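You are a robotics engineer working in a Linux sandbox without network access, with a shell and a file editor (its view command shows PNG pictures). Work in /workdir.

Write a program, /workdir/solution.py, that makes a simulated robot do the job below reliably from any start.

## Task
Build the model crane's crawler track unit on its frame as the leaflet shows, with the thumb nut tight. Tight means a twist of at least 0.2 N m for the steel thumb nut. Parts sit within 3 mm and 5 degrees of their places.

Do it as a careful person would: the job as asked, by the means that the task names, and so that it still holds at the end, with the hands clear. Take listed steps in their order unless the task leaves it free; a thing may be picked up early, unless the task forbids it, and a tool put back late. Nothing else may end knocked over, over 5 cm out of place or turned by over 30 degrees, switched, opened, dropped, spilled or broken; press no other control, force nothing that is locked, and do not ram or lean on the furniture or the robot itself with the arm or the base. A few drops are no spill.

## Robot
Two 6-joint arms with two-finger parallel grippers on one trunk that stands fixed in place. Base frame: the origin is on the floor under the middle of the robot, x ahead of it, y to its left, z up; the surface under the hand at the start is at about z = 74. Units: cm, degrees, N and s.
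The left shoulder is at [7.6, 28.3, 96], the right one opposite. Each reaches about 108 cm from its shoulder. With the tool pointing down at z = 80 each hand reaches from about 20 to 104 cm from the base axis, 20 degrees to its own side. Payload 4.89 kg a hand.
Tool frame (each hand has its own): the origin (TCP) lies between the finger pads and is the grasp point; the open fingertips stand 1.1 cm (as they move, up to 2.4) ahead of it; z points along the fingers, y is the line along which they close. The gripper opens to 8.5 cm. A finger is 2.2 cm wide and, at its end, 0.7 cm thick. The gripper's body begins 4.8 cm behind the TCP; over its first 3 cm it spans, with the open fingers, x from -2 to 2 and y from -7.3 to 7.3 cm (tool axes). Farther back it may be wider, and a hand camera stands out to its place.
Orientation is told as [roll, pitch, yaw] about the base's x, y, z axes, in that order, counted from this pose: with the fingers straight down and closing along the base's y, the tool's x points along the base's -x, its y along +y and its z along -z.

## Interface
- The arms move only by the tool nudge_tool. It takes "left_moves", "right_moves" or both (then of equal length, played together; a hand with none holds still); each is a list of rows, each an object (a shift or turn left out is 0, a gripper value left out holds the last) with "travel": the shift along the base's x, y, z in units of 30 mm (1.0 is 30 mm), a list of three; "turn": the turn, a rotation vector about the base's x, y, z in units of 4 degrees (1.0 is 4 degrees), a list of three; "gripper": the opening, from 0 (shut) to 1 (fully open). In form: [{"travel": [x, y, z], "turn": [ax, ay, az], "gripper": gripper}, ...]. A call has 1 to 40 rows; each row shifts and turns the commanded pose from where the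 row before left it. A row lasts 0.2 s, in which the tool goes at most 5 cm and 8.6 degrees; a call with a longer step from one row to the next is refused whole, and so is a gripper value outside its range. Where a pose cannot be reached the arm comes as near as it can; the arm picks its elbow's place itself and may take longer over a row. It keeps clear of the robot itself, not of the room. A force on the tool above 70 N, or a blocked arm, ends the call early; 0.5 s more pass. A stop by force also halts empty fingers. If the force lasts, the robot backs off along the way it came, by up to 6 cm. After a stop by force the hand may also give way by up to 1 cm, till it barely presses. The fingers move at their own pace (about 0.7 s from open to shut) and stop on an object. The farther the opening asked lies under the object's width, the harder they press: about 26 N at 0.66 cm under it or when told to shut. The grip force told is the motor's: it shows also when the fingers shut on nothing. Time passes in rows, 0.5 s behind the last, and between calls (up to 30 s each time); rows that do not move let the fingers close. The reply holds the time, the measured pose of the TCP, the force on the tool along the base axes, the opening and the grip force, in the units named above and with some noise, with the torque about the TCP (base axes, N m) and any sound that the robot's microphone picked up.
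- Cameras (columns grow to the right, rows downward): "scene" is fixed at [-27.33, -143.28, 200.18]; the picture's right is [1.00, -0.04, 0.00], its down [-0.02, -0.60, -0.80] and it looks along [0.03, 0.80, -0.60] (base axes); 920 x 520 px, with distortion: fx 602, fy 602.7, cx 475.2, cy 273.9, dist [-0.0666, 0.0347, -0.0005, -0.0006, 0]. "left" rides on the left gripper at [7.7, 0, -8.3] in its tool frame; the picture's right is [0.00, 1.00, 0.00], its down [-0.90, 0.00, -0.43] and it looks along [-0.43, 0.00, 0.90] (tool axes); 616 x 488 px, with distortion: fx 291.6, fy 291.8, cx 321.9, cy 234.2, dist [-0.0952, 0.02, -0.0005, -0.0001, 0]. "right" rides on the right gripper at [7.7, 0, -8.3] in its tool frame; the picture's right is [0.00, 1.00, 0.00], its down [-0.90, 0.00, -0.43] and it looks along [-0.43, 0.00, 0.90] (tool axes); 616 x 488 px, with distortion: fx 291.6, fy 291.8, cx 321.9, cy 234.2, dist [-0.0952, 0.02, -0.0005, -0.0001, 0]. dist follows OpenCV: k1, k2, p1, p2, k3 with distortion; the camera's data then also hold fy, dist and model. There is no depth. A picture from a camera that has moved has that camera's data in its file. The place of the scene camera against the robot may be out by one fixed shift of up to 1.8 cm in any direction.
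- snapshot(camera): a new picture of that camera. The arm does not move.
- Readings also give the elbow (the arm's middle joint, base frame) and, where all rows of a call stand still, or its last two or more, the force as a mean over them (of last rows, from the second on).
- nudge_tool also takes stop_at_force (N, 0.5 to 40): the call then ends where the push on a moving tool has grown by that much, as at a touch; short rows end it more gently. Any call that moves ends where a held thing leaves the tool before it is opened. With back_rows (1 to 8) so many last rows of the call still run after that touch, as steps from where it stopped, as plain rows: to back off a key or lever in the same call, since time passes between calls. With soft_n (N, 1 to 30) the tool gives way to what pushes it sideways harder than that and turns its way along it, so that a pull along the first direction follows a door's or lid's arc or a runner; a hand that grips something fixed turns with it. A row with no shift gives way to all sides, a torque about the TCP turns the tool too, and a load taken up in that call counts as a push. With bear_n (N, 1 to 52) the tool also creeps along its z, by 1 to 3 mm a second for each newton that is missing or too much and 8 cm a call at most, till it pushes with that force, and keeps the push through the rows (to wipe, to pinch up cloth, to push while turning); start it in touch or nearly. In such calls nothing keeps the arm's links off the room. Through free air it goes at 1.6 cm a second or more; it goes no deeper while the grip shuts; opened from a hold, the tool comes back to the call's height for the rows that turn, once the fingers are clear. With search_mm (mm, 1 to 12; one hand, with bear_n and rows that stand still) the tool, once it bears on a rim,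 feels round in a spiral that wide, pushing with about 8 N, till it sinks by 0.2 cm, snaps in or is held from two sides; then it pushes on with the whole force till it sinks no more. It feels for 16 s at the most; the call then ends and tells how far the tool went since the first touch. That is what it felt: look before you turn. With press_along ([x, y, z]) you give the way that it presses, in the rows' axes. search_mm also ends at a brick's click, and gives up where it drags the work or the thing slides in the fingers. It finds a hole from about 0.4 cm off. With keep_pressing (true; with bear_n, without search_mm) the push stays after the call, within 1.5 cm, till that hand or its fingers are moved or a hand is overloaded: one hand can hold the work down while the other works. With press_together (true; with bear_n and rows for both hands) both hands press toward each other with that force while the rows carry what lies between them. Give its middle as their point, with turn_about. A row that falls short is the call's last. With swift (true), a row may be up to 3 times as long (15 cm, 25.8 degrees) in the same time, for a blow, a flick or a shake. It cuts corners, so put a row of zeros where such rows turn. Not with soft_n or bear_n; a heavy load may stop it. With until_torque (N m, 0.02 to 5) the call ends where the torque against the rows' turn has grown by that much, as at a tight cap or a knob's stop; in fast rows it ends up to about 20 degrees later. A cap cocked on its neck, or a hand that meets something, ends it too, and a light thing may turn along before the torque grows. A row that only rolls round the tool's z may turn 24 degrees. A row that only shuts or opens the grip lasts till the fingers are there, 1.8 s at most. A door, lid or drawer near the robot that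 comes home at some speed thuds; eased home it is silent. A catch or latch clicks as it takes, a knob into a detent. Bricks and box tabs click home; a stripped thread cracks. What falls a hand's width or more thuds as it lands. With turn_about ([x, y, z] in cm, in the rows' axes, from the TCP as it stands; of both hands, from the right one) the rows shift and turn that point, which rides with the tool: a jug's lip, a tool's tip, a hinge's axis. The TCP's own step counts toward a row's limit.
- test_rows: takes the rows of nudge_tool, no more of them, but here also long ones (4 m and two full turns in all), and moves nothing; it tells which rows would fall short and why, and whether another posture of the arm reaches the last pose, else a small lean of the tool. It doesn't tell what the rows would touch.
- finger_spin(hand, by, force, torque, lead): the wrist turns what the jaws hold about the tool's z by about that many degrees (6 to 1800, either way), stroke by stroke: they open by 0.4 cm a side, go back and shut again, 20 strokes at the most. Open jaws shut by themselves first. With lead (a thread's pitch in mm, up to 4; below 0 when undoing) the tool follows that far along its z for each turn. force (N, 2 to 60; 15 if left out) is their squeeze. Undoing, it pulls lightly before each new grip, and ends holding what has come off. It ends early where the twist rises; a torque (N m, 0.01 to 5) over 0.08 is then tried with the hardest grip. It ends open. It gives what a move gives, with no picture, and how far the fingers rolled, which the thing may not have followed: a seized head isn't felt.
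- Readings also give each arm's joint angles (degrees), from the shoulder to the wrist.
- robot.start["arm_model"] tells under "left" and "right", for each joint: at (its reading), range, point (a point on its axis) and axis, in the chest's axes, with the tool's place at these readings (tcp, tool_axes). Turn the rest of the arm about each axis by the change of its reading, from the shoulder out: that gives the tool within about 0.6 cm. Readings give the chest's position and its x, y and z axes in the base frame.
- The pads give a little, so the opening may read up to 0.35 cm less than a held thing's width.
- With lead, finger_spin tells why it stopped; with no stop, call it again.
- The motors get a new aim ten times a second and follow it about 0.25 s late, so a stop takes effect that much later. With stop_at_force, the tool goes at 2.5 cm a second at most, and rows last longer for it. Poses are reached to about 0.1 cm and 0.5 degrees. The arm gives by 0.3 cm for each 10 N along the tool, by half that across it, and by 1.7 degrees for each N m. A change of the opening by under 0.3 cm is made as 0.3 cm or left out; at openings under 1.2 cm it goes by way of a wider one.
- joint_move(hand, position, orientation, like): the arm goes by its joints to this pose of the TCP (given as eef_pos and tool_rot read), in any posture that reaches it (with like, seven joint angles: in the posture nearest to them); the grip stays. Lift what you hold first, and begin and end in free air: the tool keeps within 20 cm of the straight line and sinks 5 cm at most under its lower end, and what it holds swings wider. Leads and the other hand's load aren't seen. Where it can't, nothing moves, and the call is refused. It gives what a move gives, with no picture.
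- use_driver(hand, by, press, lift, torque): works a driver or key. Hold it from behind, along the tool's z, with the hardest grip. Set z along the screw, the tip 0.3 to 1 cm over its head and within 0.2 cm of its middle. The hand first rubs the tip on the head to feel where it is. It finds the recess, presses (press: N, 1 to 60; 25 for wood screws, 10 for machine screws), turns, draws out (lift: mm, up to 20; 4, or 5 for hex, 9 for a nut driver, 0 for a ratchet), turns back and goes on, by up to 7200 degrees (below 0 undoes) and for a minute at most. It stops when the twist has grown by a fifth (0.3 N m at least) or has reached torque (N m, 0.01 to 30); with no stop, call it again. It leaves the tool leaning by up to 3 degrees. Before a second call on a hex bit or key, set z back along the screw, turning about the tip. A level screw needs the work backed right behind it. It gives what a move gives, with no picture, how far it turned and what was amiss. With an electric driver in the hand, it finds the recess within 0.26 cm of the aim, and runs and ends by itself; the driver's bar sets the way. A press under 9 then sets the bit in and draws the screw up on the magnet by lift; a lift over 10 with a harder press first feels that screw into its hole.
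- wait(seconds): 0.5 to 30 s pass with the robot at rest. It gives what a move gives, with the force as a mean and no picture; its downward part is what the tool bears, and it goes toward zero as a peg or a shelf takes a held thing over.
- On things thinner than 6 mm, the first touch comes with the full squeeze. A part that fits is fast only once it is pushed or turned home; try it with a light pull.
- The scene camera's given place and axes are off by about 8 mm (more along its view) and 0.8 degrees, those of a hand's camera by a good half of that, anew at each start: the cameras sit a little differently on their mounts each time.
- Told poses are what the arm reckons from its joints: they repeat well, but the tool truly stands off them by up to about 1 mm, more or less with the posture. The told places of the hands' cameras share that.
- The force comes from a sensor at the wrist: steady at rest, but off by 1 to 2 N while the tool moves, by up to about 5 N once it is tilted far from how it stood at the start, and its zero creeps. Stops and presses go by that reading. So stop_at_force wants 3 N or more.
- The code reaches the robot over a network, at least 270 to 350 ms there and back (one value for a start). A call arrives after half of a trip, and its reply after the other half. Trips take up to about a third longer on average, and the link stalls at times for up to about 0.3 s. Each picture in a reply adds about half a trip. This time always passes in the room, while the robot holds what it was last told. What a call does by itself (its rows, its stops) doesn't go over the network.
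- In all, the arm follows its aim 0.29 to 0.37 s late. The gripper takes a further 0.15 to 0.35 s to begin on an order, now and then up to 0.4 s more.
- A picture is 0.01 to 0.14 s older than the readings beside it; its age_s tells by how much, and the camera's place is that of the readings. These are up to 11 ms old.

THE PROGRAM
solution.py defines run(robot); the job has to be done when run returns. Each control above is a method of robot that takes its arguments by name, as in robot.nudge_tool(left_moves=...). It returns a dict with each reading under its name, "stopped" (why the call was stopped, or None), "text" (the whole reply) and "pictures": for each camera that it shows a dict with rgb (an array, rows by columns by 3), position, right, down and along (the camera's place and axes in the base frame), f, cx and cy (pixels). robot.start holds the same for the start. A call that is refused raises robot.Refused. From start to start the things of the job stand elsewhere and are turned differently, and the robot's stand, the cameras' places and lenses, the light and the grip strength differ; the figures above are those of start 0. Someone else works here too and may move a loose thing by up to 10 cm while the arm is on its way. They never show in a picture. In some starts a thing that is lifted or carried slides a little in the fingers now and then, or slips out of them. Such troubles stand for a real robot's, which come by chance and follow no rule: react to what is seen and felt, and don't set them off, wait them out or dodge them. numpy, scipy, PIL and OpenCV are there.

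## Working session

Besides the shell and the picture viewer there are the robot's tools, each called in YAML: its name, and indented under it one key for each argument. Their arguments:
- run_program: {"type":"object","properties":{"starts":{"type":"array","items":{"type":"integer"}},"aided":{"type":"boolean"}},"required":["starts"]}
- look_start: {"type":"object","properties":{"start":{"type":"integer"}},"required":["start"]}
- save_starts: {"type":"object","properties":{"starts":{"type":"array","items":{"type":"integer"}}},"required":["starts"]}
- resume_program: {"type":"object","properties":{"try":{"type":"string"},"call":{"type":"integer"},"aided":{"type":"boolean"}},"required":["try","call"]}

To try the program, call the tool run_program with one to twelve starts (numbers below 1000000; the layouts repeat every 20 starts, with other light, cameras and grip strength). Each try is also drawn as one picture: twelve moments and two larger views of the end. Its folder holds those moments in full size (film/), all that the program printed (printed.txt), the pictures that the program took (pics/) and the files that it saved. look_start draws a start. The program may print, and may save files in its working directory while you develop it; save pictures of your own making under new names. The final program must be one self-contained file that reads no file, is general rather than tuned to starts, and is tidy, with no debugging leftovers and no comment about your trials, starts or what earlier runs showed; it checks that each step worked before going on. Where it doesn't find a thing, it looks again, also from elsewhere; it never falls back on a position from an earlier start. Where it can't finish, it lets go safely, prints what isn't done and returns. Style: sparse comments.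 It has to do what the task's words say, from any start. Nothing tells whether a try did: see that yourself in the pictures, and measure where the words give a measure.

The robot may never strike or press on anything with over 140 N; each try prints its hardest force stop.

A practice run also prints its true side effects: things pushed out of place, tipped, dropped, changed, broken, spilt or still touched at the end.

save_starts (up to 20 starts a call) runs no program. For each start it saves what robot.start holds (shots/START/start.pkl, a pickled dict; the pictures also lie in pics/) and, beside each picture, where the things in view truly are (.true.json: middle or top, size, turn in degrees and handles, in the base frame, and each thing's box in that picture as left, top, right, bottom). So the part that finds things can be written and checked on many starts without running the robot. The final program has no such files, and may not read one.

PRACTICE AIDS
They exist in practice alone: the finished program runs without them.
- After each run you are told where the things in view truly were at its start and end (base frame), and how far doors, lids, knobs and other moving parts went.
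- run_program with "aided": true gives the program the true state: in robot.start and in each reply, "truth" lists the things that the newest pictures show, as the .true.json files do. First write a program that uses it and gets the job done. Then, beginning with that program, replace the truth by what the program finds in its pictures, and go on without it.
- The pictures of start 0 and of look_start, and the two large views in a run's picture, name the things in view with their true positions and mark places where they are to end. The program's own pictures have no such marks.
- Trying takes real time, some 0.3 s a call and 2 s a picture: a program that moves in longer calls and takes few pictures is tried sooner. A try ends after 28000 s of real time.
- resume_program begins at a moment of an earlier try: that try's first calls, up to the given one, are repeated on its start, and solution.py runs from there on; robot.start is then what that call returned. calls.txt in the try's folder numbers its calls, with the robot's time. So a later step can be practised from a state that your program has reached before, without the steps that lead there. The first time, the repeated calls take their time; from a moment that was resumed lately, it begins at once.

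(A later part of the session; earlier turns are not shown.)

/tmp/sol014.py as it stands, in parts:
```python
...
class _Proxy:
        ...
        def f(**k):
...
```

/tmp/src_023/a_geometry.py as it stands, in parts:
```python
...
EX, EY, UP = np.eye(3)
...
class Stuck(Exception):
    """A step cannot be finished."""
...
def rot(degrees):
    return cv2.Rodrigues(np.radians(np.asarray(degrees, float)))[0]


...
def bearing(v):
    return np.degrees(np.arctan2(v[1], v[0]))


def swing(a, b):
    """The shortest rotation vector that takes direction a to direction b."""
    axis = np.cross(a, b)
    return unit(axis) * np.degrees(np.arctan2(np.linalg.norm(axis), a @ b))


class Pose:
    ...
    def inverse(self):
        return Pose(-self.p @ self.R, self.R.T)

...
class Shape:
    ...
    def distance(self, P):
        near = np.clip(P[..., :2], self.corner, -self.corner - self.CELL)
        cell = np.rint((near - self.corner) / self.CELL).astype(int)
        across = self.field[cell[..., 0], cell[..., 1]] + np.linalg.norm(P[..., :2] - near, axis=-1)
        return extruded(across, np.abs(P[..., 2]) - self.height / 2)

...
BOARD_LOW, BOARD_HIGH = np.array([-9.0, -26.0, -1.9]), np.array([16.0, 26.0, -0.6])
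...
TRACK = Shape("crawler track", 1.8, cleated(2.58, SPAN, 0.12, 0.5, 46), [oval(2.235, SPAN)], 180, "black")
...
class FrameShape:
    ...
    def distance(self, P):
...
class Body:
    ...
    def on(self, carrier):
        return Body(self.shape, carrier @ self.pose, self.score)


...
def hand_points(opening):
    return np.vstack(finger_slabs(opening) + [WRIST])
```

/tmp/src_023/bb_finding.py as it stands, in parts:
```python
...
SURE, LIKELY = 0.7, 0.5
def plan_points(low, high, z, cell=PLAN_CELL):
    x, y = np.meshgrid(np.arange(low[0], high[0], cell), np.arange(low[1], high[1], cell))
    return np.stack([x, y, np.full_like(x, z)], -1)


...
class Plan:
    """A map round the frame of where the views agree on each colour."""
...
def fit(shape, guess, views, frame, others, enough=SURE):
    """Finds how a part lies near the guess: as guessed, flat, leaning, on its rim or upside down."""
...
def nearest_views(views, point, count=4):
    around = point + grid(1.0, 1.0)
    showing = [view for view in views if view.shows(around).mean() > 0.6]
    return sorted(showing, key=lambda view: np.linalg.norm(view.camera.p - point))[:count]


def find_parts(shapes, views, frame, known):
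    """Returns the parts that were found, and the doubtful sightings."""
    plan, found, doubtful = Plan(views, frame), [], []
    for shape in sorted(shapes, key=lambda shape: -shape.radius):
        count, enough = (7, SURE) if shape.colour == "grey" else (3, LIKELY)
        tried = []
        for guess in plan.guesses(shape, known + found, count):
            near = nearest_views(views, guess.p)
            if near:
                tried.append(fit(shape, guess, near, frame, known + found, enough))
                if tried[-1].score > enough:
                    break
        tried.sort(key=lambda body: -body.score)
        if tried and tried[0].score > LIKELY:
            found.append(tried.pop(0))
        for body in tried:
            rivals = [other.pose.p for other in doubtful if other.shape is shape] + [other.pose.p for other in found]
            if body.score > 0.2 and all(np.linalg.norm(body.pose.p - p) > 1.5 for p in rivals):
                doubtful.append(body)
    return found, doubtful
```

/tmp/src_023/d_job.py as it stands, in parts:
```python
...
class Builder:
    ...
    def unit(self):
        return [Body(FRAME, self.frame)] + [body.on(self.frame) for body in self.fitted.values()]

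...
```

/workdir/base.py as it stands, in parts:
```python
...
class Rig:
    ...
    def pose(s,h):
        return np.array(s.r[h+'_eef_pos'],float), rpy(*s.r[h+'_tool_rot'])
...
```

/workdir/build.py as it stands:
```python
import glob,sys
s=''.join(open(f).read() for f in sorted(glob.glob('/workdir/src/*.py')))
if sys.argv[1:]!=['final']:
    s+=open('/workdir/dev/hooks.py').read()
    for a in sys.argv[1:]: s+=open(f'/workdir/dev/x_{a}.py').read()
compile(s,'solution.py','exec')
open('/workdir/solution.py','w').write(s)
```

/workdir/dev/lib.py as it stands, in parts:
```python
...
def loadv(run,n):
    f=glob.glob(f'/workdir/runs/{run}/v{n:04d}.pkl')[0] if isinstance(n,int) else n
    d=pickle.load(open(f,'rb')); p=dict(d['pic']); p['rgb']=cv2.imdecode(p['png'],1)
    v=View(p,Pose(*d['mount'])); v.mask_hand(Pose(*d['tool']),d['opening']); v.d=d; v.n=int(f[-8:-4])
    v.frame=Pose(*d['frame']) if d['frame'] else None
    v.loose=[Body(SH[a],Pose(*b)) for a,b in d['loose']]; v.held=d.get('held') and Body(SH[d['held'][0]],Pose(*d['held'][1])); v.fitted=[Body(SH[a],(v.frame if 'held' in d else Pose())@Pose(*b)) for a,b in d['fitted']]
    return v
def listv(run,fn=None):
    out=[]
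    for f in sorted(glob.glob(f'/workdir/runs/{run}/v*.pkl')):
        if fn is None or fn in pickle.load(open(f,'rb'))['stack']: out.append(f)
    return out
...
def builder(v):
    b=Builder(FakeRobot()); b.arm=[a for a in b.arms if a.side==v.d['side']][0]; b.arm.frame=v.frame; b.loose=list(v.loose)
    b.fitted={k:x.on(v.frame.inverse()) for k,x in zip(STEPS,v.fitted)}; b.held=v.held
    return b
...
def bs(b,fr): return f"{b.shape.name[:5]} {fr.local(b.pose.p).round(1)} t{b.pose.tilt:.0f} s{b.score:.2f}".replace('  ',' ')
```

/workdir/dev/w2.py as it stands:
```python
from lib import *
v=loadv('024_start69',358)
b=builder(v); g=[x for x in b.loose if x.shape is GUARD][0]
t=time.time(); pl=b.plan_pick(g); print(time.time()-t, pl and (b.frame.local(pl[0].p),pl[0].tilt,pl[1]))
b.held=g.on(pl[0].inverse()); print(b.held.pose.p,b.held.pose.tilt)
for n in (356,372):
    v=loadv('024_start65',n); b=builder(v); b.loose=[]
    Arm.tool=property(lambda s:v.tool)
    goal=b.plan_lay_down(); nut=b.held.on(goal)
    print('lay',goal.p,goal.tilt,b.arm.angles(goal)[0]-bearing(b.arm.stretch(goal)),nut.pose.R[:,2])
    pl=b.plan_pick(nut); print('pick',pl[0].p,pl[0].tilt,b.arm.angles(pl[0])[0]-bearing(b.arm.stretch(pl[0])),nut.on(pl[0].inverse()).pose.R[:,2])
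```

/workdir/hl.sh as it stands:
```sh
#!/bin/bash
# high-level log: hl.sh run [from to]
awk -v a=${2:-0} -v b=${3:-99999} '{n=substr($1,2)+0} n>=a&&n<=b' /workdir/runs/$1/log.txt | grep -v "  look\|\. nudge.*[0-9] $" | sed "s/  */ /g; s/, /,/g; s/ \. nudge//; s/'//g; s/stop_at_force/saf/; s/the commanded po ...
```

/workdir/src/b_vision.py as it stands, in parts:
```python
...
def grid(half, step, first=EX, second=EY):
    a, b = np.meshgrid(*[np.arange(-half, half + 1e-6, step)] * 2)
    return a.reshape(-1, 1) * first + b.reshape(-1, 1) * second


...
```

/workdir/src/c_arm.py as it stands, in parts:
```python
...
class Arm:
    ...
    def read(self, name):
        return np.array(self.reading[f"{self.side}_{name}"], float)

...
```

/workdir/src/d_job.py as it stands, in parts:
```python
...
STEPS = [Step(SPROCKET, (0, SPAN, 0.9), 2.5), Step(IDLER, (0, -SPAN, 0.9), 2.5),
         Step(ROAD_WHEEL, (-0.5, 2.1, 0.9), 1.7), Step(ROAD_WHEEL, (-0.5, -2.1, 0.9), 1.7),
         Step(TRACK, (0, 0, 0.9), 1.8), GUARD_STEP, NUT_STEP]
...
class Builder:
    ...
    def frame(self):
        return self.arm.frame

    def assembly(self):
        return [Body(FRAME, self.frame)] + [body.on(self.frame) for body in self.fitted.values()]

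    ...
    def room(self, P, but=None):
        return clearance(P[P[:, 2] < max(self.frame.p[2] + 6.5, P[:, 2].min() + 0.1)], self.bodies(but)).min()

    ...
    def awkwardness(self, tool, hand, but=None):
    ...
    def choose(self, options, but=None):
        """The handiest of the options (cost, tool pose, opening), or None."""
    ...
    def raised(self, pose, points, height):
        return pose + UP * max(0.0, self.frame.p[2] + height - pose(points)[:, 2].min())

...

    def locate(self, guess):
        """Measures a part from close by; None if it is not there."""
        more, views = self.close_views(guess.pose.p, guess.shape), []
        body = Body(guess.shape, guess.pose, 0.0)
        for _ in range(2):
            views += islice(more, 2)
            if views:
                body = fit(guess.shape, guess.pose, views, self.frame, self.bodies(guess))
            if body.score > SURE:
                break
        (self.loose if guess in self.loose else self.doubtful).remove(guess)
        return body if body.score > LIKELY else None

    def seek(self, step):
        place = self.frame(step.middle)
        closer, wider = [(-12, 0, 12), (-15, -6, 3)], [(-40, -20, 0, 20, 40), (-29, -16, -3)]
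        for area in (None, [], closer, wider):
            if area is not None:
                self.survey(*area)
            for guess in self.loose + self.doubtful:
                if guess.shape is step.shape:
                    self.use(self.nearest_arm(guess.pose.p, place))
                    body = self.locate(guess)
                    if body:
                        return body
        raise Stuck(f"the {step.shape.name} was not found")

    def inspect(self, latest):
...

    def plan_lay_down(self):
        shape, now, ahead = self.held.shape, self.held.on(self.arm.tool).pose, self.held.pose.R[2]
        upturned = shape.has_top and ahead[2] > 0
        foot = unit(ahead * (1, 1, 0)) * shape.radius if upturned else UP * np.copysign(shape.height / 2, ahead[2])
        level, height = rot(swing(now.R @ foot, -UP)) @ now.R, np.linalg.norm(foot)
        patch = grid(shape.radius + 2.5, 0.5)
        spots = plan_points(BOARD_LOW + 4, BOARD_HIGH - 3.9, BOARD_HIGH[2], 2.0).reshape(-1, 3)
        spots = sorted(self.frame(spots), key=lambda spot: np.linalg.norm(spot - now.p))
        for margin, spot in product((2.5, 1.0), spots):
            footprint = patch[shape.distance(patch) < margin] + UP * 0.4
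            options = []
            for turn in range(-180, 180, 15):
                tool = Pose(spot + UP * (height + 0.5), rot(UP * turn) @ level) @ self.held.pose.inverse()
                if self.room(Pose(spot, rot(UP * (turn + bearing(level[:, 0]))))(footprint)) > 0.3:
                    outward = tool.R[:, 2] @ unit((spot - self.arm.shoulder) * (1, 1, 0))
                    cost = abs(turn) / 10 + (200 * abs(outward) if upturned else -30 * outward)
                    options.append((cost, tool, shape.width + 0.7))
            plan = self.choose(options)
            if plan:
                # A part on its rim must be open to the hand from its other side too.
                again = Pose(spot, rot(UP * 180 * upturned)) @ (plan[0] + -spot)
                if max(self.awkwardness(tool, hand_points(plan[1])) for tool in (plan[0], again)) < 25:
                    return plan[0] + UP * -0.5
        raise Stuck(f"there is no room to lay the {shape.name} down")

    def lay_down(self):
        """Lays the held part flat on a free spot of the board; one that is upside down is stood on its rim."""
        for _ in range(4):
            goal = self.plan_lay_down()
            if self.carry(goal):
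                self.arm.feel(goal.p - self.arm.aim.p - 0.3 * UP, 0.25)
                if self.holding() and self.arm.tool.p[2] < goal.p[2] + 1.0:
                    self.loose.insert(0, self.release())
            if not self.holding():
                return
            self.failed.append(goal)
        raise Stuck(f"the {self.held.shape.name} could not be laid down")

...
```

View /workdir/m.png

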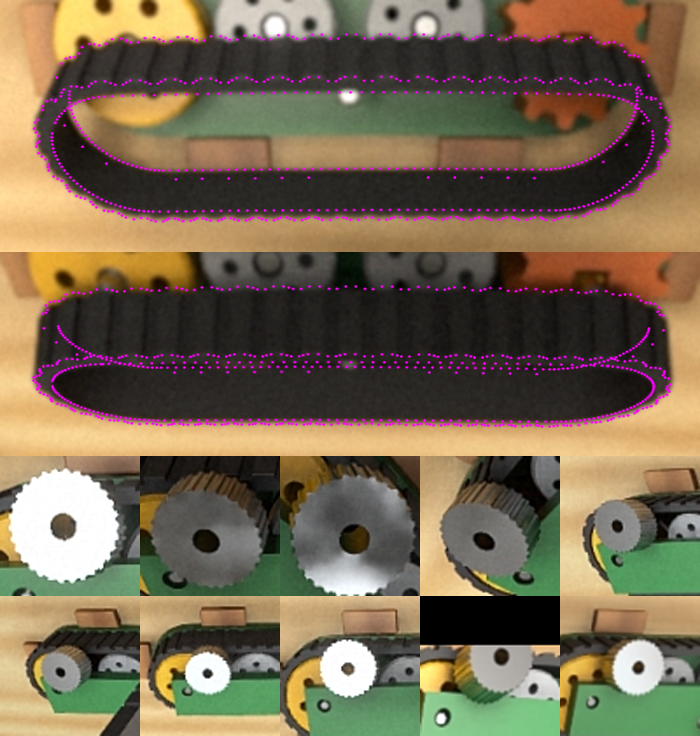

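```bash
cd /workdir && python3 - <<'E'
p='src/bb_finding.py'; s=open(p).read()
old=s[s.index('def find_parts'):s.index('        if tried and tried[0].score > LIKELY')]
new='''def sightings(shape, plan, views, frame, known):
    """Fits the shape where its colour shows, and failing that on top of the frame; the best fit comes first."""
    count, enough = (7, SURE) if shape.colour == "grey" else (3, LIKELY)
    on_top = [frame @ Pose([x, y, 2.5]) for x in (0, -3, 3) for y in range(-9, 10, 3) if abs(y) + shape.half[1] < 10.5]
    tried = []
    for guesses in plan.guesses(shape, known, count), on_top:
        for guess in guesses:
            near = nearest_views(views, guess.p)
            if near and not any(body.score > enough for body in tried):
                tried.append(fit(shape, guess, near, frame, known, enough))
        if any(body.score > LIKELY for body in tried):
            break
    return sorted(tried, key=lambda body: -body.score)


def find_parts(shapes, views, frame, known):
    """Returns the parts that were found, and the doubtful sightings."""
    plan, found, doubtful = Plan(views, frame), [], []
    for shape in sorted(shapes, key=lambda shape: -shape.radius):
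        tried = sightings(shape, plan, views, frame, known + found)[:7]
'''
s=s.replace(old,new)
open(p,'w').write(s)

p='src/d_job.py'; s=open(p).read()
s=s.replace('''    def locate(self, guess):
        """Measures a part from close by; None if it is not there."""
''','''    def locate(self, guess):
        """Measures a part from close by."""
''')
s=s.replace('''        return body if body.score > LIKELY else None

    def seek''','''        return body

    def seek''')
s=s.replace('''                    body = self.locate(guess)
                    if body:
                        return body
''','''                    body = self.locate(guess)
                    # Half the edges of a leaning track are black on black.
                    if body.score > (0.35 if area and step.shape is TRACK else LIKELY):
                        return body
''')
old=s[s.index('    def plan_lay_down'):s.index('    def lay_down')]
new='''    def plan_lay_down(self):
        shape, now, ahead = self.held.shape, self.held.on(self.arm.tool).pose, self.held.pose.R[2]
        upturned = shape.has_top and ahead[2] > 0
        foot = unit(ahead * (1, 1, 0)) * shape.radius if upturned else UP * np.copysign(shape.height / 2, ahead[2])
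        level, height = rot(swing(now.R @ foot, -UP)) @ now.R, np.linalg.norm(foot)
        opening, patch = shape.width + 0.7, grid(shape.radius + 2.5, 0.5)
        hand = hand_points(opening)
        spots = plan_points(BOARD_LOW + 4, BOARD_HIGH - 3.9, BOARD_HIGH[2], 2.0).reshape(-1, 3)
        spots = sorted(self.frame(spots), key=lambda spot: np.linalg.norm(spot - now.p))
        for (margin, tolerable), spot in product(((2.5, 25), (1.0, 25), (0.3, 150)), spots):
            footprint = patch[shape.distance(patch) < margin] + UP * 0.4
            options = []
            for turn in range(-180, 180, 15):
                if self.room(Pose(spot, rot(UP * (turn + bearing(level[:, 0]))))(footprint)) > 0.3:
                    tool = Pose(spot + UP * (height + 0.5), rot(UP * turn) @ level) @ self.held.pose.inverse()
                    tool = self.raised(tool, hand[hand[:, 2] > 0.5], BOARD_HIGH[2] + 0.5)
                    outward = tool.R[:, 2] @ unit((spot - self.arm.shoulder) * (1, 1, 0))
                    options.append((abs(turn) / 10 + (200 * abs(outward) if upturned else -30 * outward), tool, opening))
            plan = self.choose(options)
            if plan:
                # A part on its rim must be open to the hand from its other side too.
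                again = Pose(spot, rot(UP * 180 * upturned)) @ (plan[0] + -spot)
                if max(self.awkwardness(tool, hand) for tool in (plan[0], again)) < tolerable:
                    return plan[0] + UP * -0.5
        raise Stuck(f"there is no room to lay the {shape.name} down")

'''
s=s.replace(old,new)
s=s.replace('''                    options.append((abs(turn) / 10 + (200 * abs(outward) if upturned else -30 * outward), tool, opening))
''','''                    cost = abs(turn) / 10 + (200 * abs(outward) if upturned else -30 * outward)
                    options.append((cost, tool, opening))
''')
open(p,'w').write(s)
E
grep -n "locate" chk.py; cd dev; cat > w6.py <<'E'
from lib import *
v=loadv('025_start74',266); b=builder(v); Arm.tool=property(lambda s:v.tool)
t=time.time(); g=b.plan_lay_down(); print(time.time()-t,bs(b.held.on(g),b.frame))
for run,lo,hi in (('025_start75',392,412),('025_start75',429,448),('025_start71',239,258),('025_start71',268,287)):
    vs=[loadv(run,f) for f in listv(run,'survey') if lo<int(f[-8:-4])<=hi]; b=builder(vs[-1])
    t=time.time(); f,d=find_parts([s.shape for s in STEPS if s not in b.fitted],vs,b.frame,b.assembly())
    print(run,len(vs),round(time.time()-t),[bs(x,b.frame) for x in f],[bs(x,b.frame) for x in d])
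E
python3 w6.py; python3 w2.py
```

```text
7:        if 'locate' in l and '-> None' in l: cur+='?'
0.7084033489227295 crawl [11.  0.  0.8] t0 s1.00
025_start75 9 15 ['thumb [-1.9 -4.8 2.7] t14 s0.80'] ['thumb [ 8.9 -40.6 -0.7] t54 s0.44', 'thumb [16.7 14.5 -0.9] t55 s0.41']
025_start75 9 16 ['thumb [-1.9 -4.7 2.5] t13 s0.75'] ['thumb [-8.5 4.  0.6] t62 s0.37', 'thumb [-8.5 -3.8 0.6] t64 s0.35', 'thumb [18.4 15.2 -1.5] t0 s0.30']
025_start71 9 16 ['crawl [ 2.5 -0.1 2. ] t32 s0.52', 'guard [ 4.5 -16.8  0.6] t0 s0.81', 'thumb [-8.7 1.  0.1] t0 s0.71'] ['thumb [13.1 32.2 -0.6] t44 s0.40', 'thumb [-8.5 -2.6 0.8] t58 s0.33', 'thumb [-8.5 4.  0. ] t0 s0.28', 'thumb [ 17.3 -41.5 -0.7] t72 s0.25']
025_start71 9 15 ['crawl [ 2.5 -0.1 1.9] t31 s0.51', 'guard [ 4.5 -16.8  0.6] t0 s0.79', 'thumb [-8.7 1.  0.1] t0 s0.71'] []
0.19234371185302734 (array([-1.834, -4.175,  5.163]), np.float64(39.00856282595025), np.float64(4.0))
[2.163 0.    3.647] 28.90455563305442
lay [51.2   -6.669 78.268] 29.951677355626714 97.79219634057131 [0.758 0.652 0.   ]
pick [53.824 -4.426 78.27 ] 30.0008658047557 -105.12976306596593 [ 0.866  0.    -0.5  ]
lay [51.185 -6.708 78.296] 29.775802987090778 98.38966543585724 [ 0.751  0.66  -0.   ]
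pick [53.809 -4.408 78.27 ] 30.00002091227046 -104.63518010955863 [ 0.866 -0.    -0.5  ]
```

```bash
cd /workdir && sed -i "s/if 'locate' in l and '-> None' in l: cur+='?'/if 'locate' in l and ('-> None' in l or float(l.split('s=')[-1].split()[0])<=0.5): cur+='?'/" chk.py && python3 build.py trace drop
```

```text
(no output)
```

run_program:
  starts: [79,80,81,82,83,84,85,86,87,88]
  aided: true

```text
start 79: the program ran to its end; ended at 845 s after 360 calls; force stops 0; side effects: none; picture: runs/026_start79/film.png
truly, at the start (base frame, cm): drive sprocket middle [50.3, 21.3, 76.2], turned -15.0 degrees; idler wheel middle [63.0, 25.5, 76.2], turned 135.0 degrees; road wheel middle [56.4, 25.2, 76.2], turned 82.0 degrees; road wheel middle [52.7, 31.8, 76.2], turned -156.0 degrees; crawler track middle [68.0, 6.5, 76.2], turned -90.0 degrees; guard plate middle [62.0, -10.3, 76.4], turned 0.0 degrees; steel thumb nut middle [47.4, -18.5, 75.0], turned -4.0 degrees; teal club t-shirt middle [70.1, 48.1, 77.8], its own corners (two of the hem, then the upper outer ends) [[61.9, 49.4, 74.2], [71.1, 50.8, 74.1], [72.0, 38.1, 74.1], [64.5, 55.7, 74.1]], the middle of its top edge [79.1, 42.2, 74.1], 16% lying open; teal club t-shirt middle [70.4, -40.7, 77.5], its own corners (two of the hem, then the upper outer ends) [[73.0, -45.0, 74.1], [69.3, -41.0, 74.1], [72.9, -29.7, 74.1], [73.8, -37.7, 74.1]], the middle of its top edge [72.3, -38.3, 80.6], 16% lying open; track frame middle [57.5, 6.5, 77.5], turned -90.0 degrees; track kit board middle [61.0, 6.5, 75.0], turned -90.0 degrees; track leaflet middle [84.9, 13.0, 87.3], turned -90.0 degrees
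truly, at the end (base frame, cm): drive sprocket middle [57.4, 12.7, 76.8], turned -90.0 degrees; idler wheel middle [57.4, 0.2, 76.8], turned 90.0 degrees; road wheel middle [57.0, 4.4, 76.8], turned 12.0 degrees; road wheel middle [57.0, 8.5, 76.8], turned 140.0 degrees; crawler track middle [57.4, 6.3, 76.8], turned -90.0 degrees; guard plate middle [57.9, 6.5, 78.2], turned -90.0 degrees; steel thumb nut middle [58.6, 6.5, 79.9], turned -69.0 degrees; folded club t-shirt middle [39.0, -61.3, 77.1], turned -89.0 degrees; folded club t-shirt middle [39.8, -60.8, 75.0], turned -91.0 degrees; teal club t-shirt middle [70.1, 48.1, 77.8], its own corners (two of the hem, then the upper outer ends) [[61.9, 49.4, 74.2], [71.1, 50.8, 74.1], [72.0, 38.1, 74.1], [64.5, 55.7, 74.1]], the middle of its top edge [79.1, 42.2, 74.1], 16% lying open; teal club t-shirt middle [70.4, -40.7, 77.5], its own corners (two of the hem, then the upper outer ends) [[73.0, -45.0, 74.1], [69.3, -41.0, 74.1], [72.9, -29.7, 74.1], [73.8, -37.7, 74.1]], the middle of its top edge [72.3, -38.3, 80.6], 16% lying open
truly, parts that move: brown carton back bottom flap turns from 90 (shut) to 0 (open) degrees: 0 at the start, 0 to 0 on the way, 0 at the end
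The track unit is built and the thumb nut is tight.

start 80: the program ran to its end; ended at 1259 s after 524 calls; force stops 0; side effects: none; picture: runs/026_start80/film.png
truly, at the start (base frame, cm): drive sprocket middle [48.6, -2.1, 76.2], turned -91.0 degrees; idler wheel middle [66.9, 17.3, 76.2], turned -41.0 degrees; road wheel middle [51.1, 18.6, 76.2], turned -17.0 degrees; road wheel middle [47.5, 12.2, 75.7], turned 127.0 degrees; crawler track middle [66.6, 2.6, 76.2], turned -84.0 degrees; guard plate middle [62.0, -20.3, 76.4], turned 0.0 degrees; steel thumb nut middle [50.9, -16.1, 76.0], turned 119.0 degrees; teal club t-shirt middle [70.1, 38.1, 77.8], its own corners (two of the hem, then the upper outer ends) [[61.9, 39.4, 74.2], [71.1, 40.8, 74.1], [72.0, 28.1, 74.1], [64.5, 45.7, 74.1]], the middle of its top edge [79.1, 32.2, 74.1], 16% lying open; track frame middle [57.5, -3.5, 77.5], turned -90.0 degrees; teal club t-shirt middle [70.4, -50.7, 77.5], its own corners (two of the hem, then the upper outer ends) [[73.0, -55.0, 74.1], [69.3, -51.0, 74.1], [72.9, -39.7, 74.1], [73.8, -47.7, 74.1]], the middle of its top edge [72.3, -48.3, 80.6], 16% lying open; track kit board middle [61.0, -3.5, 75.0], turned -90.0 degrees; track leaflet middle [85.1, -3.3, 87.3], turned -90.0 degrees
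truly, at the end (base frame, cm): drive sprocket middle [57.5, 2.8, 76.8], turned -90.0 degrees; idler wheel middle [57.6, -9.8, 76.8], turned 100.0 degrees; road wheel middle [57.0, -1.4, 76.8], turned -70.0 degrees; road wheel middle [57.0, -5.6, 76.8], turned 80.0 degrees; crawler track middle [57.4, -3.5, 76.8], turned -90.0 degrees; guard plate middle [58.0, -3.5, 78.2], turned -90.0 degrees; steel thumb nut middle [58.6, -3.5, 79.9], turned 80.0 degrees; folded club t-shirt middle [39.0, -71.3, 77.1], turned -89.0 degrees; folded club t-shirt middle [39.8, -70.8, 75.0], turned -91.0 degrees; teal club t-shirt middle [70.1, 38.1, 77.8], its own corners (two of the hem, then the upper outer ends) [[61.9, 39.4, 74.2], [71.1, 40.8, 74.1], [72.0, 28.1, 74.1], [64.5, 45.7, 74.1]], the middle of its top edge [79.1, 32.2, 74.1], 16% lying open; teal club t-shirt middle [70.4, -50.7, 77.5], its own corners (two of the hem, then the upper outer ends) [[73.0, -55.0, 74.1], [69.3, -51.0, 74.1], [72.9, -39.7, 74.1], [73.8, -47.7, 74.1]], the middle of its top edge [72.3, -48.3, 80.6], 16% lying open
The track unit is built and the thumb nut is tight.

start 81: the program ran to its end; ended at 1785 s after 727 calls; force stops 0; side effects: none; picture: runs/026_start81/film.png
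truly, at the start (base frame, cm): drive sprocket middle [52.6, 9.7, 75.8], turned 111.0 degrees; idler wheel middle [71.0, 25.3, 76.2], turned 16.0 degrees; road wheel middle [61.4, 32.3, 76.2], turned 78.0 degrees; road wheel middle [52.4, 31.7, 75.6], turned -19.0 degrees; crawler track middle [73.0, 6.5, 76.2], turned -90.0 degrees; guard plate middle [67.0, -10.3, 76.4], turned 0.0 degrees; steel thumb nut middle [55.0, -0.8, 76.0], turned 29.0 degrees; track frame middle [62.5, 6.5, 77.5], turned -90.0 degrees; teal club t-shirt middle [75.1, 48.1, 77.8], its own corners (two of the hem, then the upper outer ends) [[66.9, 49.4, 74.2], [76.1, 50.8, 74.1], [77.0, 38.1, 74.1], [69.5, 55.7, 74.1]], the middle of its top edge [84.1, 42.2, 74.1], 16% lying open; track kit board middle [66.0, 6.5, 75.0], turned -90.0 degrees; track leaflet middle [91.7, 4.0, 87.3], turned -93.0 degrees; teal club t-shirt middle [75.4, -40.7, 77.5], its own corners (two of the hem, then the upper outer ends) [[78.0, -45.0, 74.1], [74.3, -41.0, 74.1], [77.9, -29.7, 74.1], [78.8, -37.7, 74.1]], the middle of its top edge [77.3, -38.3, 80.6], 16% lying open
truly, at the end (base frame, cm): drive sprocket middle [62.5, 12.8, 76.8], turned 0.0 degrees; idler wheel middle [62.4, 0.2, 76.8], turned -125.0 degrees; road wheel middle [62.0, 4.4, 76.8], turned -130.0 degrees; road wheel middle [62.0, 8.6, 76.8], turned 25.0 degrees; crawler track middle [62.4, 6.5, 76.8], turned -90.0 degrees; guard plate middle [63.0, 6.5, 78.2], turned -90.0 degrees; steel thumb nut middle [56.6, 0.6, 76.7], turned -66.0 degrees; folded club t-shirt middle [44.0, -61.3, 77.1], turned -89.0 degrees; folded club t-shirt middle [44.8, -60.8, 75.0], turned -91.0 degrees; teal club t-shirt middle [75.1, 48.1, 77.8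], its own corners (two of the hem, then the upper outer ends) [[66.9, 49.4, 74.2], [76.1, 50.8, 74.1], [77.0, 38.1, 74.1], [69.5, 55.7, 74.1]], the middle of its top edge [84.1, 42.2, 74.1], 16% lying open; teal club t-shirt middle [75.4, -40.7, 77.5], its own corners (two of the hem, then the upper outer ends) [[78.0, -45.0, 74.1], [74.3, -41.0, 74.1], [77.9, -29.7, 74.1], [78.8, -37.7, 74.1]], the middle of its top edge [77.3, -38.3, 80.6], 16% lying open
Stopped: the thumb nut was not found.
Not done: fit the thumb nut, tighten the thumb nut.

start 82: the program ran to its end; ended at 567 s after 227 calls; force stops 0; side effects: none; picture: runs/026_start82/film.png
truly, at the start (base frame, cm): drive sprocket middle [52.2, 36.0, 76.2], turned 68.0 degrees; idler wheel middle [74.5, -1.4, 75.8], turned 103.0 degrees; road wheel middle [46.6, 18.3, 75.6], turned 91.0 degrees; road wheel middle [47.3, 7.5, 75.6], turned -15.0 degrees; crawler track middle [68.0, 11.5, 76.2], turned -90.0 degrees; guard plate middle [62.0, -5.3, 76.4], turned 0.0 degrees; steel thumb nut middle [55.0, -11.7, 76.0], turned -90.0 degrees; track frame middle [57.5, 11.5, 77.5], turned -90.0 degrees; teal club t-shirt middle [70.1, 53.1, 77.8], its own corners (two of the hem, then the upper outer ends) [[61.9, 54.4, 74.2], [71.1, 55.8, 74.1], [72.0, 43.1, 74.1], [64.5, 60.7, 74.1]], the middle of its top edge [79.1, 47.2, 74.1], 16% lying open; track kit board middle [61.0, 11.5, 75.0], turned -90.0 degrees; track leaflet middle [87.4, 11.4, 87.3], turned -90.0 degrees; teal club t-shirt middle [70.4, -35.7, 77.5], its own corners (two of the hem, then the upper outer ends) [[73.0, -40.0, 74.1], [69.3, -36.0, 74.1], [72.9, -24.7, 74.1], [73.8, -32.7, 74.1]], the middle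 of its top edge [72.3, -33.3, 80.6], 16% lying open
truly, at the end (base frame, cm): drive sprocket middle [57.6, 17.8, 76.8], turned 0.0 degrees; idler wheel middle [57.5, 5.2, 76.8], turned 155.0 degrees; road wheel middle [46.6, 18.3, 75.6], turned 91.0 degrees; road wheel middle [56.6, 12.7, 77.8], turned -86.0 degrees; crawler track middle [68.0, 11.5, 76.2], turned -90.0 degrees; guard plate middle [62.0, -5.3, 76.4], turned 0.0 degrees; steel thumb nut middle [55.0, -11.7, 76.0], turned -90.0 degrees; folded club t-shirt middle [39.0, -56.3, 77.1], turned -89.0 degrees; folded club t-shirt middle [39.8, -55.8, 75.0], turned -91.0 degrees; teal club t-shirt middle [70.1, 53.1, 77.8], its own corners (two of the hem, then the upper outer ends) [[61.9, 54.4, 74.2], [71.1, 55.8, 74.1], [72.0, 43.1, 74.1], [64.5, 60.7, 74.1]], the middle of its top edge [79.1, 47.2, 74.1], 16% lying open; teal club t-shirt middle [70.4, -35.7, 77.5], its own corners (two of the hem, then the upper outer ends) [[73.0, -40.0, 74.1], [69.3, -36.0, 74.1], [72.9, -24.7, 74.1], [73.8, -32.7, 74.1]], the middle of its top edge [72.3, -33.3, 80.6], 16% lying open
Stopped: repeated attempts failed.
Not done: fit the road wheel, fit the road wheel, fit the crawler track, fit the guard plate, fit the thumb nut, tighten the thumb nut.

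start 83: the program ran to its end; ended at 998 s after 413 calls; force stops 0; side effects: none; picture: runs/026_start83/film.png
truly, at the start (base frame, cm): drive sprocket middle [62.2, -13.2, 75.7], turned 84.0 degrees; idler wheel middle [86.0, 12.5, 76.2], turned -5.0 degrees; road wheel middle [62.6, 21.1, 75.7], turned 69.0 degrees; road wheel middle [66.4, -4.8, 76.2], turned -179.0 degrees; crawler track middle [83.0, -3.5, 76.2], turned -90.0 degrees; guard plate middle [77.0, -20.3, 76.4], turned 0.0 degrees; steel thumb nut middle [64.4, -24.2, 76.0], turned -89.0 degrees; teal club t-shirt middle [85.4, -50.7, 77.5], its own corners (two of the hem, then the upper outer ends) [[88.0, -55.0, 74.1], [84.3, -51.0, 74.1], [87.9, -39.7, 74.1], [88.8, -47.7, 74.1]], the middle of its top edge [87.3, -48.3, 80.6], 16% lying open; track frame middle [72.5, -3.5, 77.5], turned -90.0 degrees
truly, at the end (base frame, cm): drive sprocket middle [72.4, 2.8, 76.8], turned 89.0 degrees; idler wheel middle [72.5, -9.8, 76.8], turned -79.0 degrees; road wheel middle [72.0, -5.6, 76.8], turned 50.0 degrees; road wheel middle [72.0, -1.5, 76.8], turned -67.0 degrees; crawler track middle [72.5, -3.6, 76.8], turned -90.0 degrees; guard plate middle [73.0, -3.5, 78.2], turned -90.0 degrees; steel thumb nut middle [73.6, -3.5, 79.9], turned 62.0 degrees; folded club t-shirt middle [54.0, -71.3, 77.1], turned -89.0 degrees; folded club t-shirt middle [54.8, -70.8, 75.0], turned -91.0 degrees
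The track unit is built and the thumb nut is tight.

start 84: the program ran to its end; ended at 1023 s after 420 calls; force stops 0; side effects: none; picture: runs/026_start84/film.png
truly, at the start (base frame, cm): drive sprocket middle [47.1, 10.4, 75.7], turned 87.0 degrees; idler wheel middle [66.5, 10.3, 76.2], turned -50.0 degrees; road wheel middle [46.4, -9.7, 75.6], turned -89.0 degrees; road wheel middle [54.6, 21.9, 76.2], turned 59.0 degrees; crawler track middle [68.0, -3.5, 76.2], turned -90.0 degrees; guard plate middle [62.0, -20.3, 76.4], turned 0.0 degrees; steel thumb nut middle [52.6, -24.6, 76.0], turned 69.0 degrees; teal club t-shirt middle [70.4, -50.6, 77.5], its own corners (two of the hem, then the upper outer ends) [[73.1, -54.9, 74.1], [69.3, -51.0, 74.1], [72.9, -39.6, 74.1], [73.8, -47.7, 74.1]], the middle of its top edge [72.3, -48.3, 80.6], 16% lying open; track frame middle [57.5, -3.5, 77.5], turned -90.0 degrees; track kit board middle [61.0, -3.5, 75.0], turned -90.0 degrees; teal club t-shirt middle [70.1, 38.2, 77.8], its own corners (two of the hem, then the upper outer ends) [[61.9, 39.4, 74.2], [71.1, 40.8, 74.1], [72.0, 28.2, 74.1], [64.5, 45.7, 74.1]], the middle of its top edge [79.1, 32.2, 74.1], 16% lying open; folded club t-shirt middle [39.0, -71.3, 77.1], turned -89.0 degrees; track leaflet middle [86.0, -5.9, 87.3], turned -88.0 degrees
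truly, at the end (base frame, cm): drive sprocket middle [57.5, 2.7, 76.8], turned 0.0 degrees; idler wheel middle [57.6, -9.8, 76.8], turned -165.0 degrees; road wheel middle [57.0, -5.6, 76.8], turned -40.0 degrees; road wheel middle [57.0, -1.4, 76.8], turned 42.0 degrees; crawler track middle [57.6, -3.6, 76.8], turned -90.0 degrees; guard plate middle [58.0, -3.5, 78.2], turned -90.0 degrees; steel thumb nut middle [58.6, -3.5, 79.9], turned -138.0 degrees; folded club t-shirt middle [39.0, -71.3, 77.1], turned -89.0 degrees; folded club t-shirt middle [39.9, -70.8, 75.0], turned -91.0 degrees; teal club t-shirt middle [70.1, 38.2, 77.8], its own corners (two of the hem, then the upper outer ends) [[61.9, 39.4, 74.2], [71.1, 40.8, 74.1], [72.0, 28.2, 74.1], [64.5, 45.7, 74.1]], the middle of its top edge [79.1, 32.2, 74.1], 16% lying open; teal club t-shirt middle [70.4, -50.6, 77.5], its own corners (two of the hem, then the upper outer ends) [[73.1, -54.9, 74.1], [69.3, -51.0, 74.1], [72.9, -39.6, 74.1], [73.8, -47.7, 74.1]], the middle of its top edge [72.3, -48.3, 80.6], 16% lying open
The track unit is built and the thumb nut is tight.

start 85: the program ran to its end; ended at 1464 s after 595 calls; force stops 0; side effects: none; picture: runs/026_start85/film.png
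truly, at the start (base frame, cm): drive sprocket middle [47.6, 16.9, 75.8], turned -176.0 degrees; idler wheel middle [63.2, 21.9, 76.2], turned 46.0 degrees; road wheel middle [64.1, 29.3, 76.2], turned -109.0 degrees; road wheel middle [54.6, 19.2, 76.2], turned 54.0 degrees; crawler track middle [68.0, 6.5, 76.2], turned -90.0 degrees; guard plate middle [62.0, -10.3, 76.4], turned 0.0 degrees; steel thumb nut middle [48.8, 0.3, 76.0], turned -58.0 degrees; track leaflet middle [87.7, -3.8, 87.3], turned -92.0 degrees; teal club t-shirt middle [70.4, -40.7, 77.5], its own corners (two of the hem, then the upper outer ends) [[73.0, -45.0, 74.1], [69.3, -41.0, 74.1], [72.9, -29.7, 74.1], [73.8, -37.7, 74.1]], the middle of its top edge [72.3, -38.3, 80.6], 16% lying open; teal club t-shirt middle [70.1, 48.1, 77.8], its own corners (two of the hem, then the upper outer ends) [[61.9, 49.4, 74.2], [71.1, 50.8, 74.1], [72.0, 38.1, 74.1], [64.5, 55.7, 74.1]], the middle of its top edge [79.1, 42.2, 74.1], 16% lying open; track frame middle [57.5, 6.5, 77.5], turned -90.0 degrees; track kit board middle [61.0, 6.5, 75.0], turned -90.0 degrees
truly, at the end (base frame, cm): drive sprocket middle [57.5, 12.8, 76.8], turned 90.0 degrees; idler wheel middle [57.5, 0.3, 76.8], turned -90.0 degrees; road wheel middle [57.0, 4.5, 76.8], turned 120.0 degrees; road wheel middle [57.0, 8.6, 76.8], turned 0.0 degrees; crawler track middle [57.4, 6.5, 76.8], turned -90.0 degrees; guard plate middle [61.8, 3.4, 76.2], turned -89.0 degrees; steel thumb nut middle [48.8, 0.3, 76.0], turned -58.0 degrees; folded club t-shirt middle [39.0, -61.3, 77.1], turned -89.0 degrees; folded club t-shirt middle [39.8, -60.8, 75.0], turned -91.0 degrees; teal club t-shirt middle [70.1, 48.1, 77.8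], its own corners (two of the hem, then the upper outer ends) [[61.9, 49.4, 74.2], [71.1, 50.8, 74.1], [72.0, 38.1, 74.1], [64.5, 55.7, 74.1]], the middle of its top edge [79.1, 42.2, 74.1], 16% lying open; teal club t-shirt middle [70.4, -40.7, 77.5], its own corners (two of the hem, then the upper outer ends) [[73.0, -45.0, 74.1], [69.3, -41.0, 74.1], [72.9, -29.7, 74.1], [73.8, -37.7, 74.1]], the middle of its top edge [72.3, -38.3, 80.6], 16% lying open
truly, parts that move: brown carton back wall turns from 90 (shut) to 0 (open) degrees: 178 at the start, 178 to 178 on the way, 178 at the end; brown carton back bottom flap turns from 90 (shut) to 0 (open) degrees: 0 at the start, 0 to 0 on the way, 0 at the end
Stopped: repeated attempts failed.
Not done: fit the guard plate, fit the thumb nut, tighten the thumb nut.

start 86: the program ran to its end; ended at 846 s after 369 calls; force stops 0; side effects: none; picture: runs/026_start86/film.png
truly, at the start (base frame, cm): drive sprocket middle [52.4, 25.2, 75.8], turned -12.0 degrees; idler wheel middle [70.5, 15.0, 76.2], turned -16.0 degrees; road wheel middle [69.6, 25.7, 76.2], turned -78.0 degrees; road wheel middle [54.7, 11.5, 76.2], turned -169.0 degrees; crawler track middle [73.0, 1.5, 76.2], turned -90.0 degrees; guard plate middle [67.0, -15.3, 76.4], turned 0.0 degrees; steel thumb nut middle [54.7, 2.1, 76.0], turned 52.0 degrees; teal club t-shirt middle [75.1, 43.1, 77.8], its own corners (two of the hem, then the upper outer ends) [[66.9, 44.4, 74.2], [76.1, 45.8, 74.1], [77.0, 33.1, 74.1], [69.5, 50.7, 74.1]], the middle of its top edge [84.1, 37.2, 74.1], 16% lying open; track frame middle [62.5, 1.5, 77.5], turned -90.0 degrees; track kit board middle [66.0, 1.5, 75.0], turned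 -90.0 degrees; track leaflet middle [91.4, 7.6, 87.3], turned -93.0 degrees
truly, at the end (base frame, cm): drive sprocket middle [62.5, 7.8, 76.8], turned 0.0 degrees; idler wheel middle [62.5, -4.8, 76.8], turned 75.0 degrees; road wheel middle [62.0, 3.6, 76.8], turned -140.0 degrees; road wheel middle [62.1, -0.6, 76.8], turned 80.0 degrees; crawler track middle [62.5, 1.4, 76.8], turned -90.0 degrees; guard plate middle [63.0, 1.5, 78.2], turned -90.0 degrees; steel thumb nut middle [63.6, 1.5, 79.9], turned 29.0 degrees; folded club t-shirt middle [44.0, -66.3, 77.1], turned -89.0 degrees; folded club t-shirt middle [44.8, -65.8, 75.0], turned -91.0 degrees; teal club t-shirt middle [75.1, 43.1, 77.8], its own corners (two of the hem, then the upper outer ends) [[66.9, 44.4, 74.2], [76.1, 45.8, 74.1], [77.0, 33.1, 74.1], [69.5, 50.7, 74.1]], the middle of its top edge [84.1, 37.2, 74.1], 16% lying open; teal club t-shirt middle [75.4, -45.7, 77.5], its own corners (two of the hem, then the upper outer ends) [[78.0, -50.0, 74.1], [74.3, -46.0, 74.1], [77.9, -34.7, 74.1], [78.8, -42.7, 74.1]], the middle of its top edge [77.3, -43.3, 80.6], 16% lying open
The track unit is built and the thumb nut is tight.

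start 87: the program ran to its end; ended at 903 s after 406 calls; force stops 0; side effects: none; picture: runs/026_start87/film.png
truly, at the start (base frame, cm): drive sprocket middle [60.6, -18.2, 76.2], turned 178.0 degrees; idler wheel middle [72.0, 12.0, 76.2], turned -90.0 degrees; road wheel middle [59.5, 13.9, 76.2], turned -46.0 degrees; road wheel middle [76.2, 18.6, 76.2], turned 77.0 degrees; crawler track middle [78.0, -3.5, 76.2], turned -90.0 degrees; guard plate middle [72.0, -20.3, 76.4], turned 0.0 degrees; steel thumb nut middle [60.8, -9.3, 76.0], turned -47.0 degrees; teal club t-shirt middle [80.4, -50.7, 77.5], its own corners (two of the hem, then the upper outer ends) [[83.0, -55.0, 74.1], [79.3, -51.0, 74.1], [82.9, -39.7, 74.1], [83.8, -47.7, 74.1]], the middle of its top edge [82.3, -48.3, 80.6], 16% lying open; track frame middle [67.5, -3.5, 77.5], turned -90.0 degrees; track kit board middle [71.0, -3.5, 75.0], turned -90.0 degrees; track leaflet middle [98.0, -13.0, 87.3], turned -89.0 degrees; teal club t-shirt middle [80.1, 38.1, 77.8], its own corners (two of the hem, then the upper outer ends) [[71.9, 39.4, 74.2], [81.1, 40.8, 74.1], [82.0, 28.1, 74.1], [74.5, 45.7, 74.1]], the middle of its top edge [89.1, 32.2, 74.1], 16% lying open
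truly, at the end (base frame, cm): drive sprocket middle [67.5, 2.8, 76.8], turned -90.0 degrees; idler wheel middle [67.5, -9.8, 76.8], turned 145.0 degrees; road wheel middle [67.0, -5.6, 76.8], turned -26.0 degrees; road wheel middle [67.0, -1.4, 76.8], turned 10.0 degrees; crawler track middle [67.6, -3.6, 76.8], turned -90.0 degrees; guard plate middle [68.0, -3.5, 78.2], turned -90.0 degrees; steel thumb nut middle [68.6, -3.5, 79.9], turned -6.0 degrees; folded club t-shirt middle [49.0, -71.3, 77.1], turned -89.0 degrees; folded club t-shirt middle [49.8, -70.8, 75.0], turned -91.0 degrees
The track unit is built and the thumb nut is tight.

start 88: the program ran to its end; ended at 860 s after 378 calls; force stops 0; side effects: none; picture: runs/026_start88/film.png
truly, at the start (base frame, cm): drive sprocket middle [52.5, -9.9, 75.8], turned -64.0 degrees; idler wheel middle [62.7, 4.9, 76.2], turned 138.0 degrees; road wheel middle [74.2, 15.0, 76.2], turned 109.0 degrees; road wheel middle [61.8, 14.0, 76.2], turned 81.0 degrees; crawler track middle [75.9, -5.5, 76.2], turned -80.0 degrees; guard plate middle [67.0, -25.3, 76.4], turned 0.0 degrees; steel thumb nut middle [56.2, 0.6, 76.0], turned -58.0 degrees; track frame middle [62.5, -8.5, 77.5], turned -90.0 degrees; teal club t-shirt middle [75.1, 33.1, 77.8], its own corners (two of the hem, then the upper outer ends) [[66.9, 34.4, 74.2], [76.1, 35.8, 74.1], [77.0, 23.1, 74.1], [69.5, 40.7, 74.1]], the middle of its top edge [84.1, 27.2, 74.1], 16% lying open; track kit board middle [66.0, -8.5, 75.0], turned -90.0 degrees; track leaflet middle [92.1, -10.6, 87.3], turned -91.0 degrees
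truly, at the end (base frame, cm): drive sprocket middle [62.6, -2.2, 76.8], turned 90.0 degrees; idler wheel middle [62.6, -14.8, 76.8], turned -30.0 degrees; road wheel middle [62.1, -6.4, 76.8], turned 40.0 degrees; road wheel middle [62.1, -10.6, 76.8], turned 10.0 degrees; crawler track middle [62.6, -8.5, 76.8], turned -90.0 degrees; guard plate middle [63.1, -8.5, 78.2], turned -90.0 degrees; steel thumb nut middle [63.6, -8.5, 79.9], turned -66.0 degrees; folded club t-shirt middle [44.0, -76.3, 77.1], turned -89.0 degrees; folded club t-shirt middle [44.8, -75.8, 75.0], turned -91.0 degrees; teal club t-shirt middle [75.1, 33.1, 77.8], its own corners (two of the hem, then the upper outer ends) [[66.9, 34.4, 74.2], [76.1, 35.8, 74.1], [77.0, 23.1, 74.1], [69.5, 40.7, 74.1]], the middle of its top edge [84.1, 27.2, 74.1], 16% lying open; teal club t-shirt middle [75.4, -55.7, 77.5], its own corners (two of the hem, then the upper outer ends) [[78.0, -60.0, 74.1], [74.3, -56.0, 74.1], [77.9, -44.7, 74.1], [78.8, -52.7, 74.1]], the middle of its top edge [77.3, -53.3, 80.6], 16% lying open
The track unit is built and the thumb nut is tight.
```

```bash
cd /workdir && python3 chk.py 026; grep -c DROP runs/026*/log.txt | cut -d: -f2 | paste -sd+ | bc; grep -l "leant\|struck" runs/02[56]*/log.txt; for r in 81 82 85; do echo == $r; n=$(grep DROP runs/026_start$r/log.txt | tail -1 | sed 's/\[\([0-9]*\).*/\1/'); ./hl.sh 026_start$r $((n+1)) 9999 | cut -c1-170 | grep -v "refine measure\|attempt" | head -9; done
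```

```text
026_start79 S:VD@67 S I:?VD@133 I:?V@183 R r:D@218 r T G N:L@284 N:D@299 N:??V@359  | [360 845] cpu 78.71235
026_start80 S:VD@68 S:?VL@111 Sw I:D@149 I:L@167 I Rw r:DL@230 r T G:D@292 G:DL@305 G:?V@355 N:D@370 N:?????V?????V@523  | [524 1259] cpu 188.537
026_start81 S:VD@65 S:?V?VD@134 S:?V@184 I:D@199 I:?V@249 R:DL@264 R r:D@301 r:?VL@345 r T:D@382 T:?V@438 G:D@454 G:?V@505 N:D@519 ???V????V???V?????? | [727 1784] cpu 321.399
026_start82 S:V?V@101 I:DL@116 I:?V@168 R:D@182 R:Np@186 R:Np@190 R:Np@194 R:Np@198 R:Np@202 R:Np@206 R:Np@210 R:Np@214 R:Np@218 R:Np@222 R:Np@226  | [227 567] cpu 101.1754
026_start83 S:VD@68 S:?V@120 I:D@135 I R:D@174 Rw r:DL@214 r T:D@253 T G:D@272 G:?V@323 N:D@337 N:??VL@388 Nw  | [413 998] cpu 134.8925
026_start84 S:V@76 I:D@91 I:?V@143 R:D@159 R:L@175 Rw r:??DL@234 r:?V@284 T G N:D@344 N:?VDp@384 N:DL@396 N  | [420 1023] cpu 184.264
026_start85 S:V@75 I:D@90 I:?VL@138 I R:D@177 R:?@207 r:VD@243 r:?V?????V????VL@412 r T:D@449 T:?V@503 G:D@519 G:?VNp@553 G:Np@557 G:Np@561 G:Np@565 G:Np@569 G:Np@573 G:Np@577 G:Np@582 G:Np@586 G:Np@590 G:Np@594  | [595 1464] cpu 287.414
026_start86 S:VDL@67 S I:D@104 I R r:D@165 r:?VL@216 rw T G:D@279 G N:D@317 N:?V@368  | [369 846] cpu 84.83866
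026_start87 S:Vw@75 I:D@91 I:?VL@140 I R:D@178 R:?w@212 r:VD@246 r T:D@265 T:?V@315 Gw N:D@354 N:?V@405  | [406 903] cpu 85.35466
026_start88 S:VD@67 S I:p@96 I:?VD@137 I:?V@188 R:D@204 R r:D@245 r:?V@297 T:D@312 T Gw N  | [378 860] cpu 82.99843
== 81
[527 1253] locate (nut [60.71 4.13 76.94 ] n=[ 0.1 -0.3] yaw=-13.6 s=0.91) -> nut [58.44 4.44 80.82] n=[52.3 2. ] yaw=-10.2 s=-0.21 cpu5
[527 1253] TRUE [([56.6,0.6,76.7],90,-66.0)]
[535 1274] locate (nut [53.80 4.05 76.73] n=[51.2 -7.4] yaw=133.0 s=0.38) -> nut [53.67 4.71 76.35] n=[46.7 5.8] yaw=55.1 s=0.38 cpu5
[535 1274] TRUE [([56.6,0.6,76.7],90,-66.0)]
[543 1296] locate (nut [54.38 6.73 76.71] n=[54.2 -0.6] yaw=-75.1 s=0.33) -> nut [53.71 7.76 76.49] n=[47.4 -5.7] yaw=-12.0 s=0.37 cpu5
[543 1296] TRUE [([56.6,0.6,76.7],90,-66.0)]
[563 1336] find_parts -> ((nut [53.66 5.35 76.81 ] n=[54.1 -4.3] yaw=-30.4 s=0.50),(nut [53.97 10.53 76.39] n=[55.8 2.7] yaw=-25.2 s=0.42,nut [ 80.49 -33.26 74.71] n=[ -5
[572 1373] locate (nut [53.66 5.35 76.81 ] n=[54.1 -4.3] yaw=-30.4 s=0.50) -> nut [53.68 4.01 76.99] n=[55. 3.4] yaw=-6.3 s=0.33 cpu4
[572 1373] TRUE [([56.6,0.6,76.7],90,-66.0)]
== 82
[186 490] locate (road [57.13 13.67 76.90] n=[ 0.2 -0.1] yaw=-19.8 s=0.96) -> road [56.62 12.68 77.68] n=[-23.6 -45. ] yaw=-2.6 s=0.98 
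[186 490] TRUE [([46.6,18.3,75.6],90,91.0),([56.6,12.7,77.8],63,-86.0)]
[186 490] plan_pick -> None 
[186 490] pick -> False 
[190 497] locate (road [56.62 12.68 77.68] n=[-23.6 -45. ] yaw=-2.6 s=0.98) -> road [56.58 12.67 77.75] n=[-23.6 -45.2] yaw=-2.9 s=0.96 
[190 497] TRUE [([46.6,18.3,75.6],90,91.0),([56.6,12.7,77.8],63,-86.0)]
[190 497] plan_pick -> None 
[190 497] pick -> False 
[194 505] locate (road [56.58 12.67 77.75] n=[-23.6 -45.2] yaw=-2.9 s=0.96) -> road [56.58 12.69 77.72] n=[-23.6 -45.2] yaw=-2.9 s=0.98 
== 85
[528 1321] locate (guard plate [58.06 6.63 76.87] n=[0.2 0.1] yaw=-0.9 s=0.94) -> guard plate [58.41 6.49 77.02] n=[-15.1 -0.2] yaw=-0.1 s=-0.35 cpu6
[528 1321] TRUE [([61.8,3.4,76.2],17,-89.0)]
[548 1363] find_parts -> ((guard plate [61.88 3.40 76.09] n=[17.7 -0.1] yaw=0.9 s=0.97,nut [48.84 0.31 75.99] n=[0.1 0. ] yaw=3.1 s=0.74),()) cpu3
[553 1378] locate (guard plate [61.88 3.40 76.09] n=[17.7 -0.1] yaw=0.9 s=0.97) -> guard plate [61.85 3.44 76.17] n=[16.9 -0.1] yaw=1.1 s=0.98 
[553 1378] TRUE [([61.8,3.4,76.2],17,-89.0)]
[553 1378] plan_pick -> None 
[553 1378] pick -> False 
[557 1386] locate (guard plate [61.85 3.44 76.17] n=[16.9 -0.1] yaw=1.1 s=0.98) -> guard plate [61.88 3.43 76.13] n=[17. -0.1] yaw=1.1 s=0.99 
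[557 1386] TRUE [([61.8,3.4,76.2],17,-89.0)]bash: bc: command not found
```

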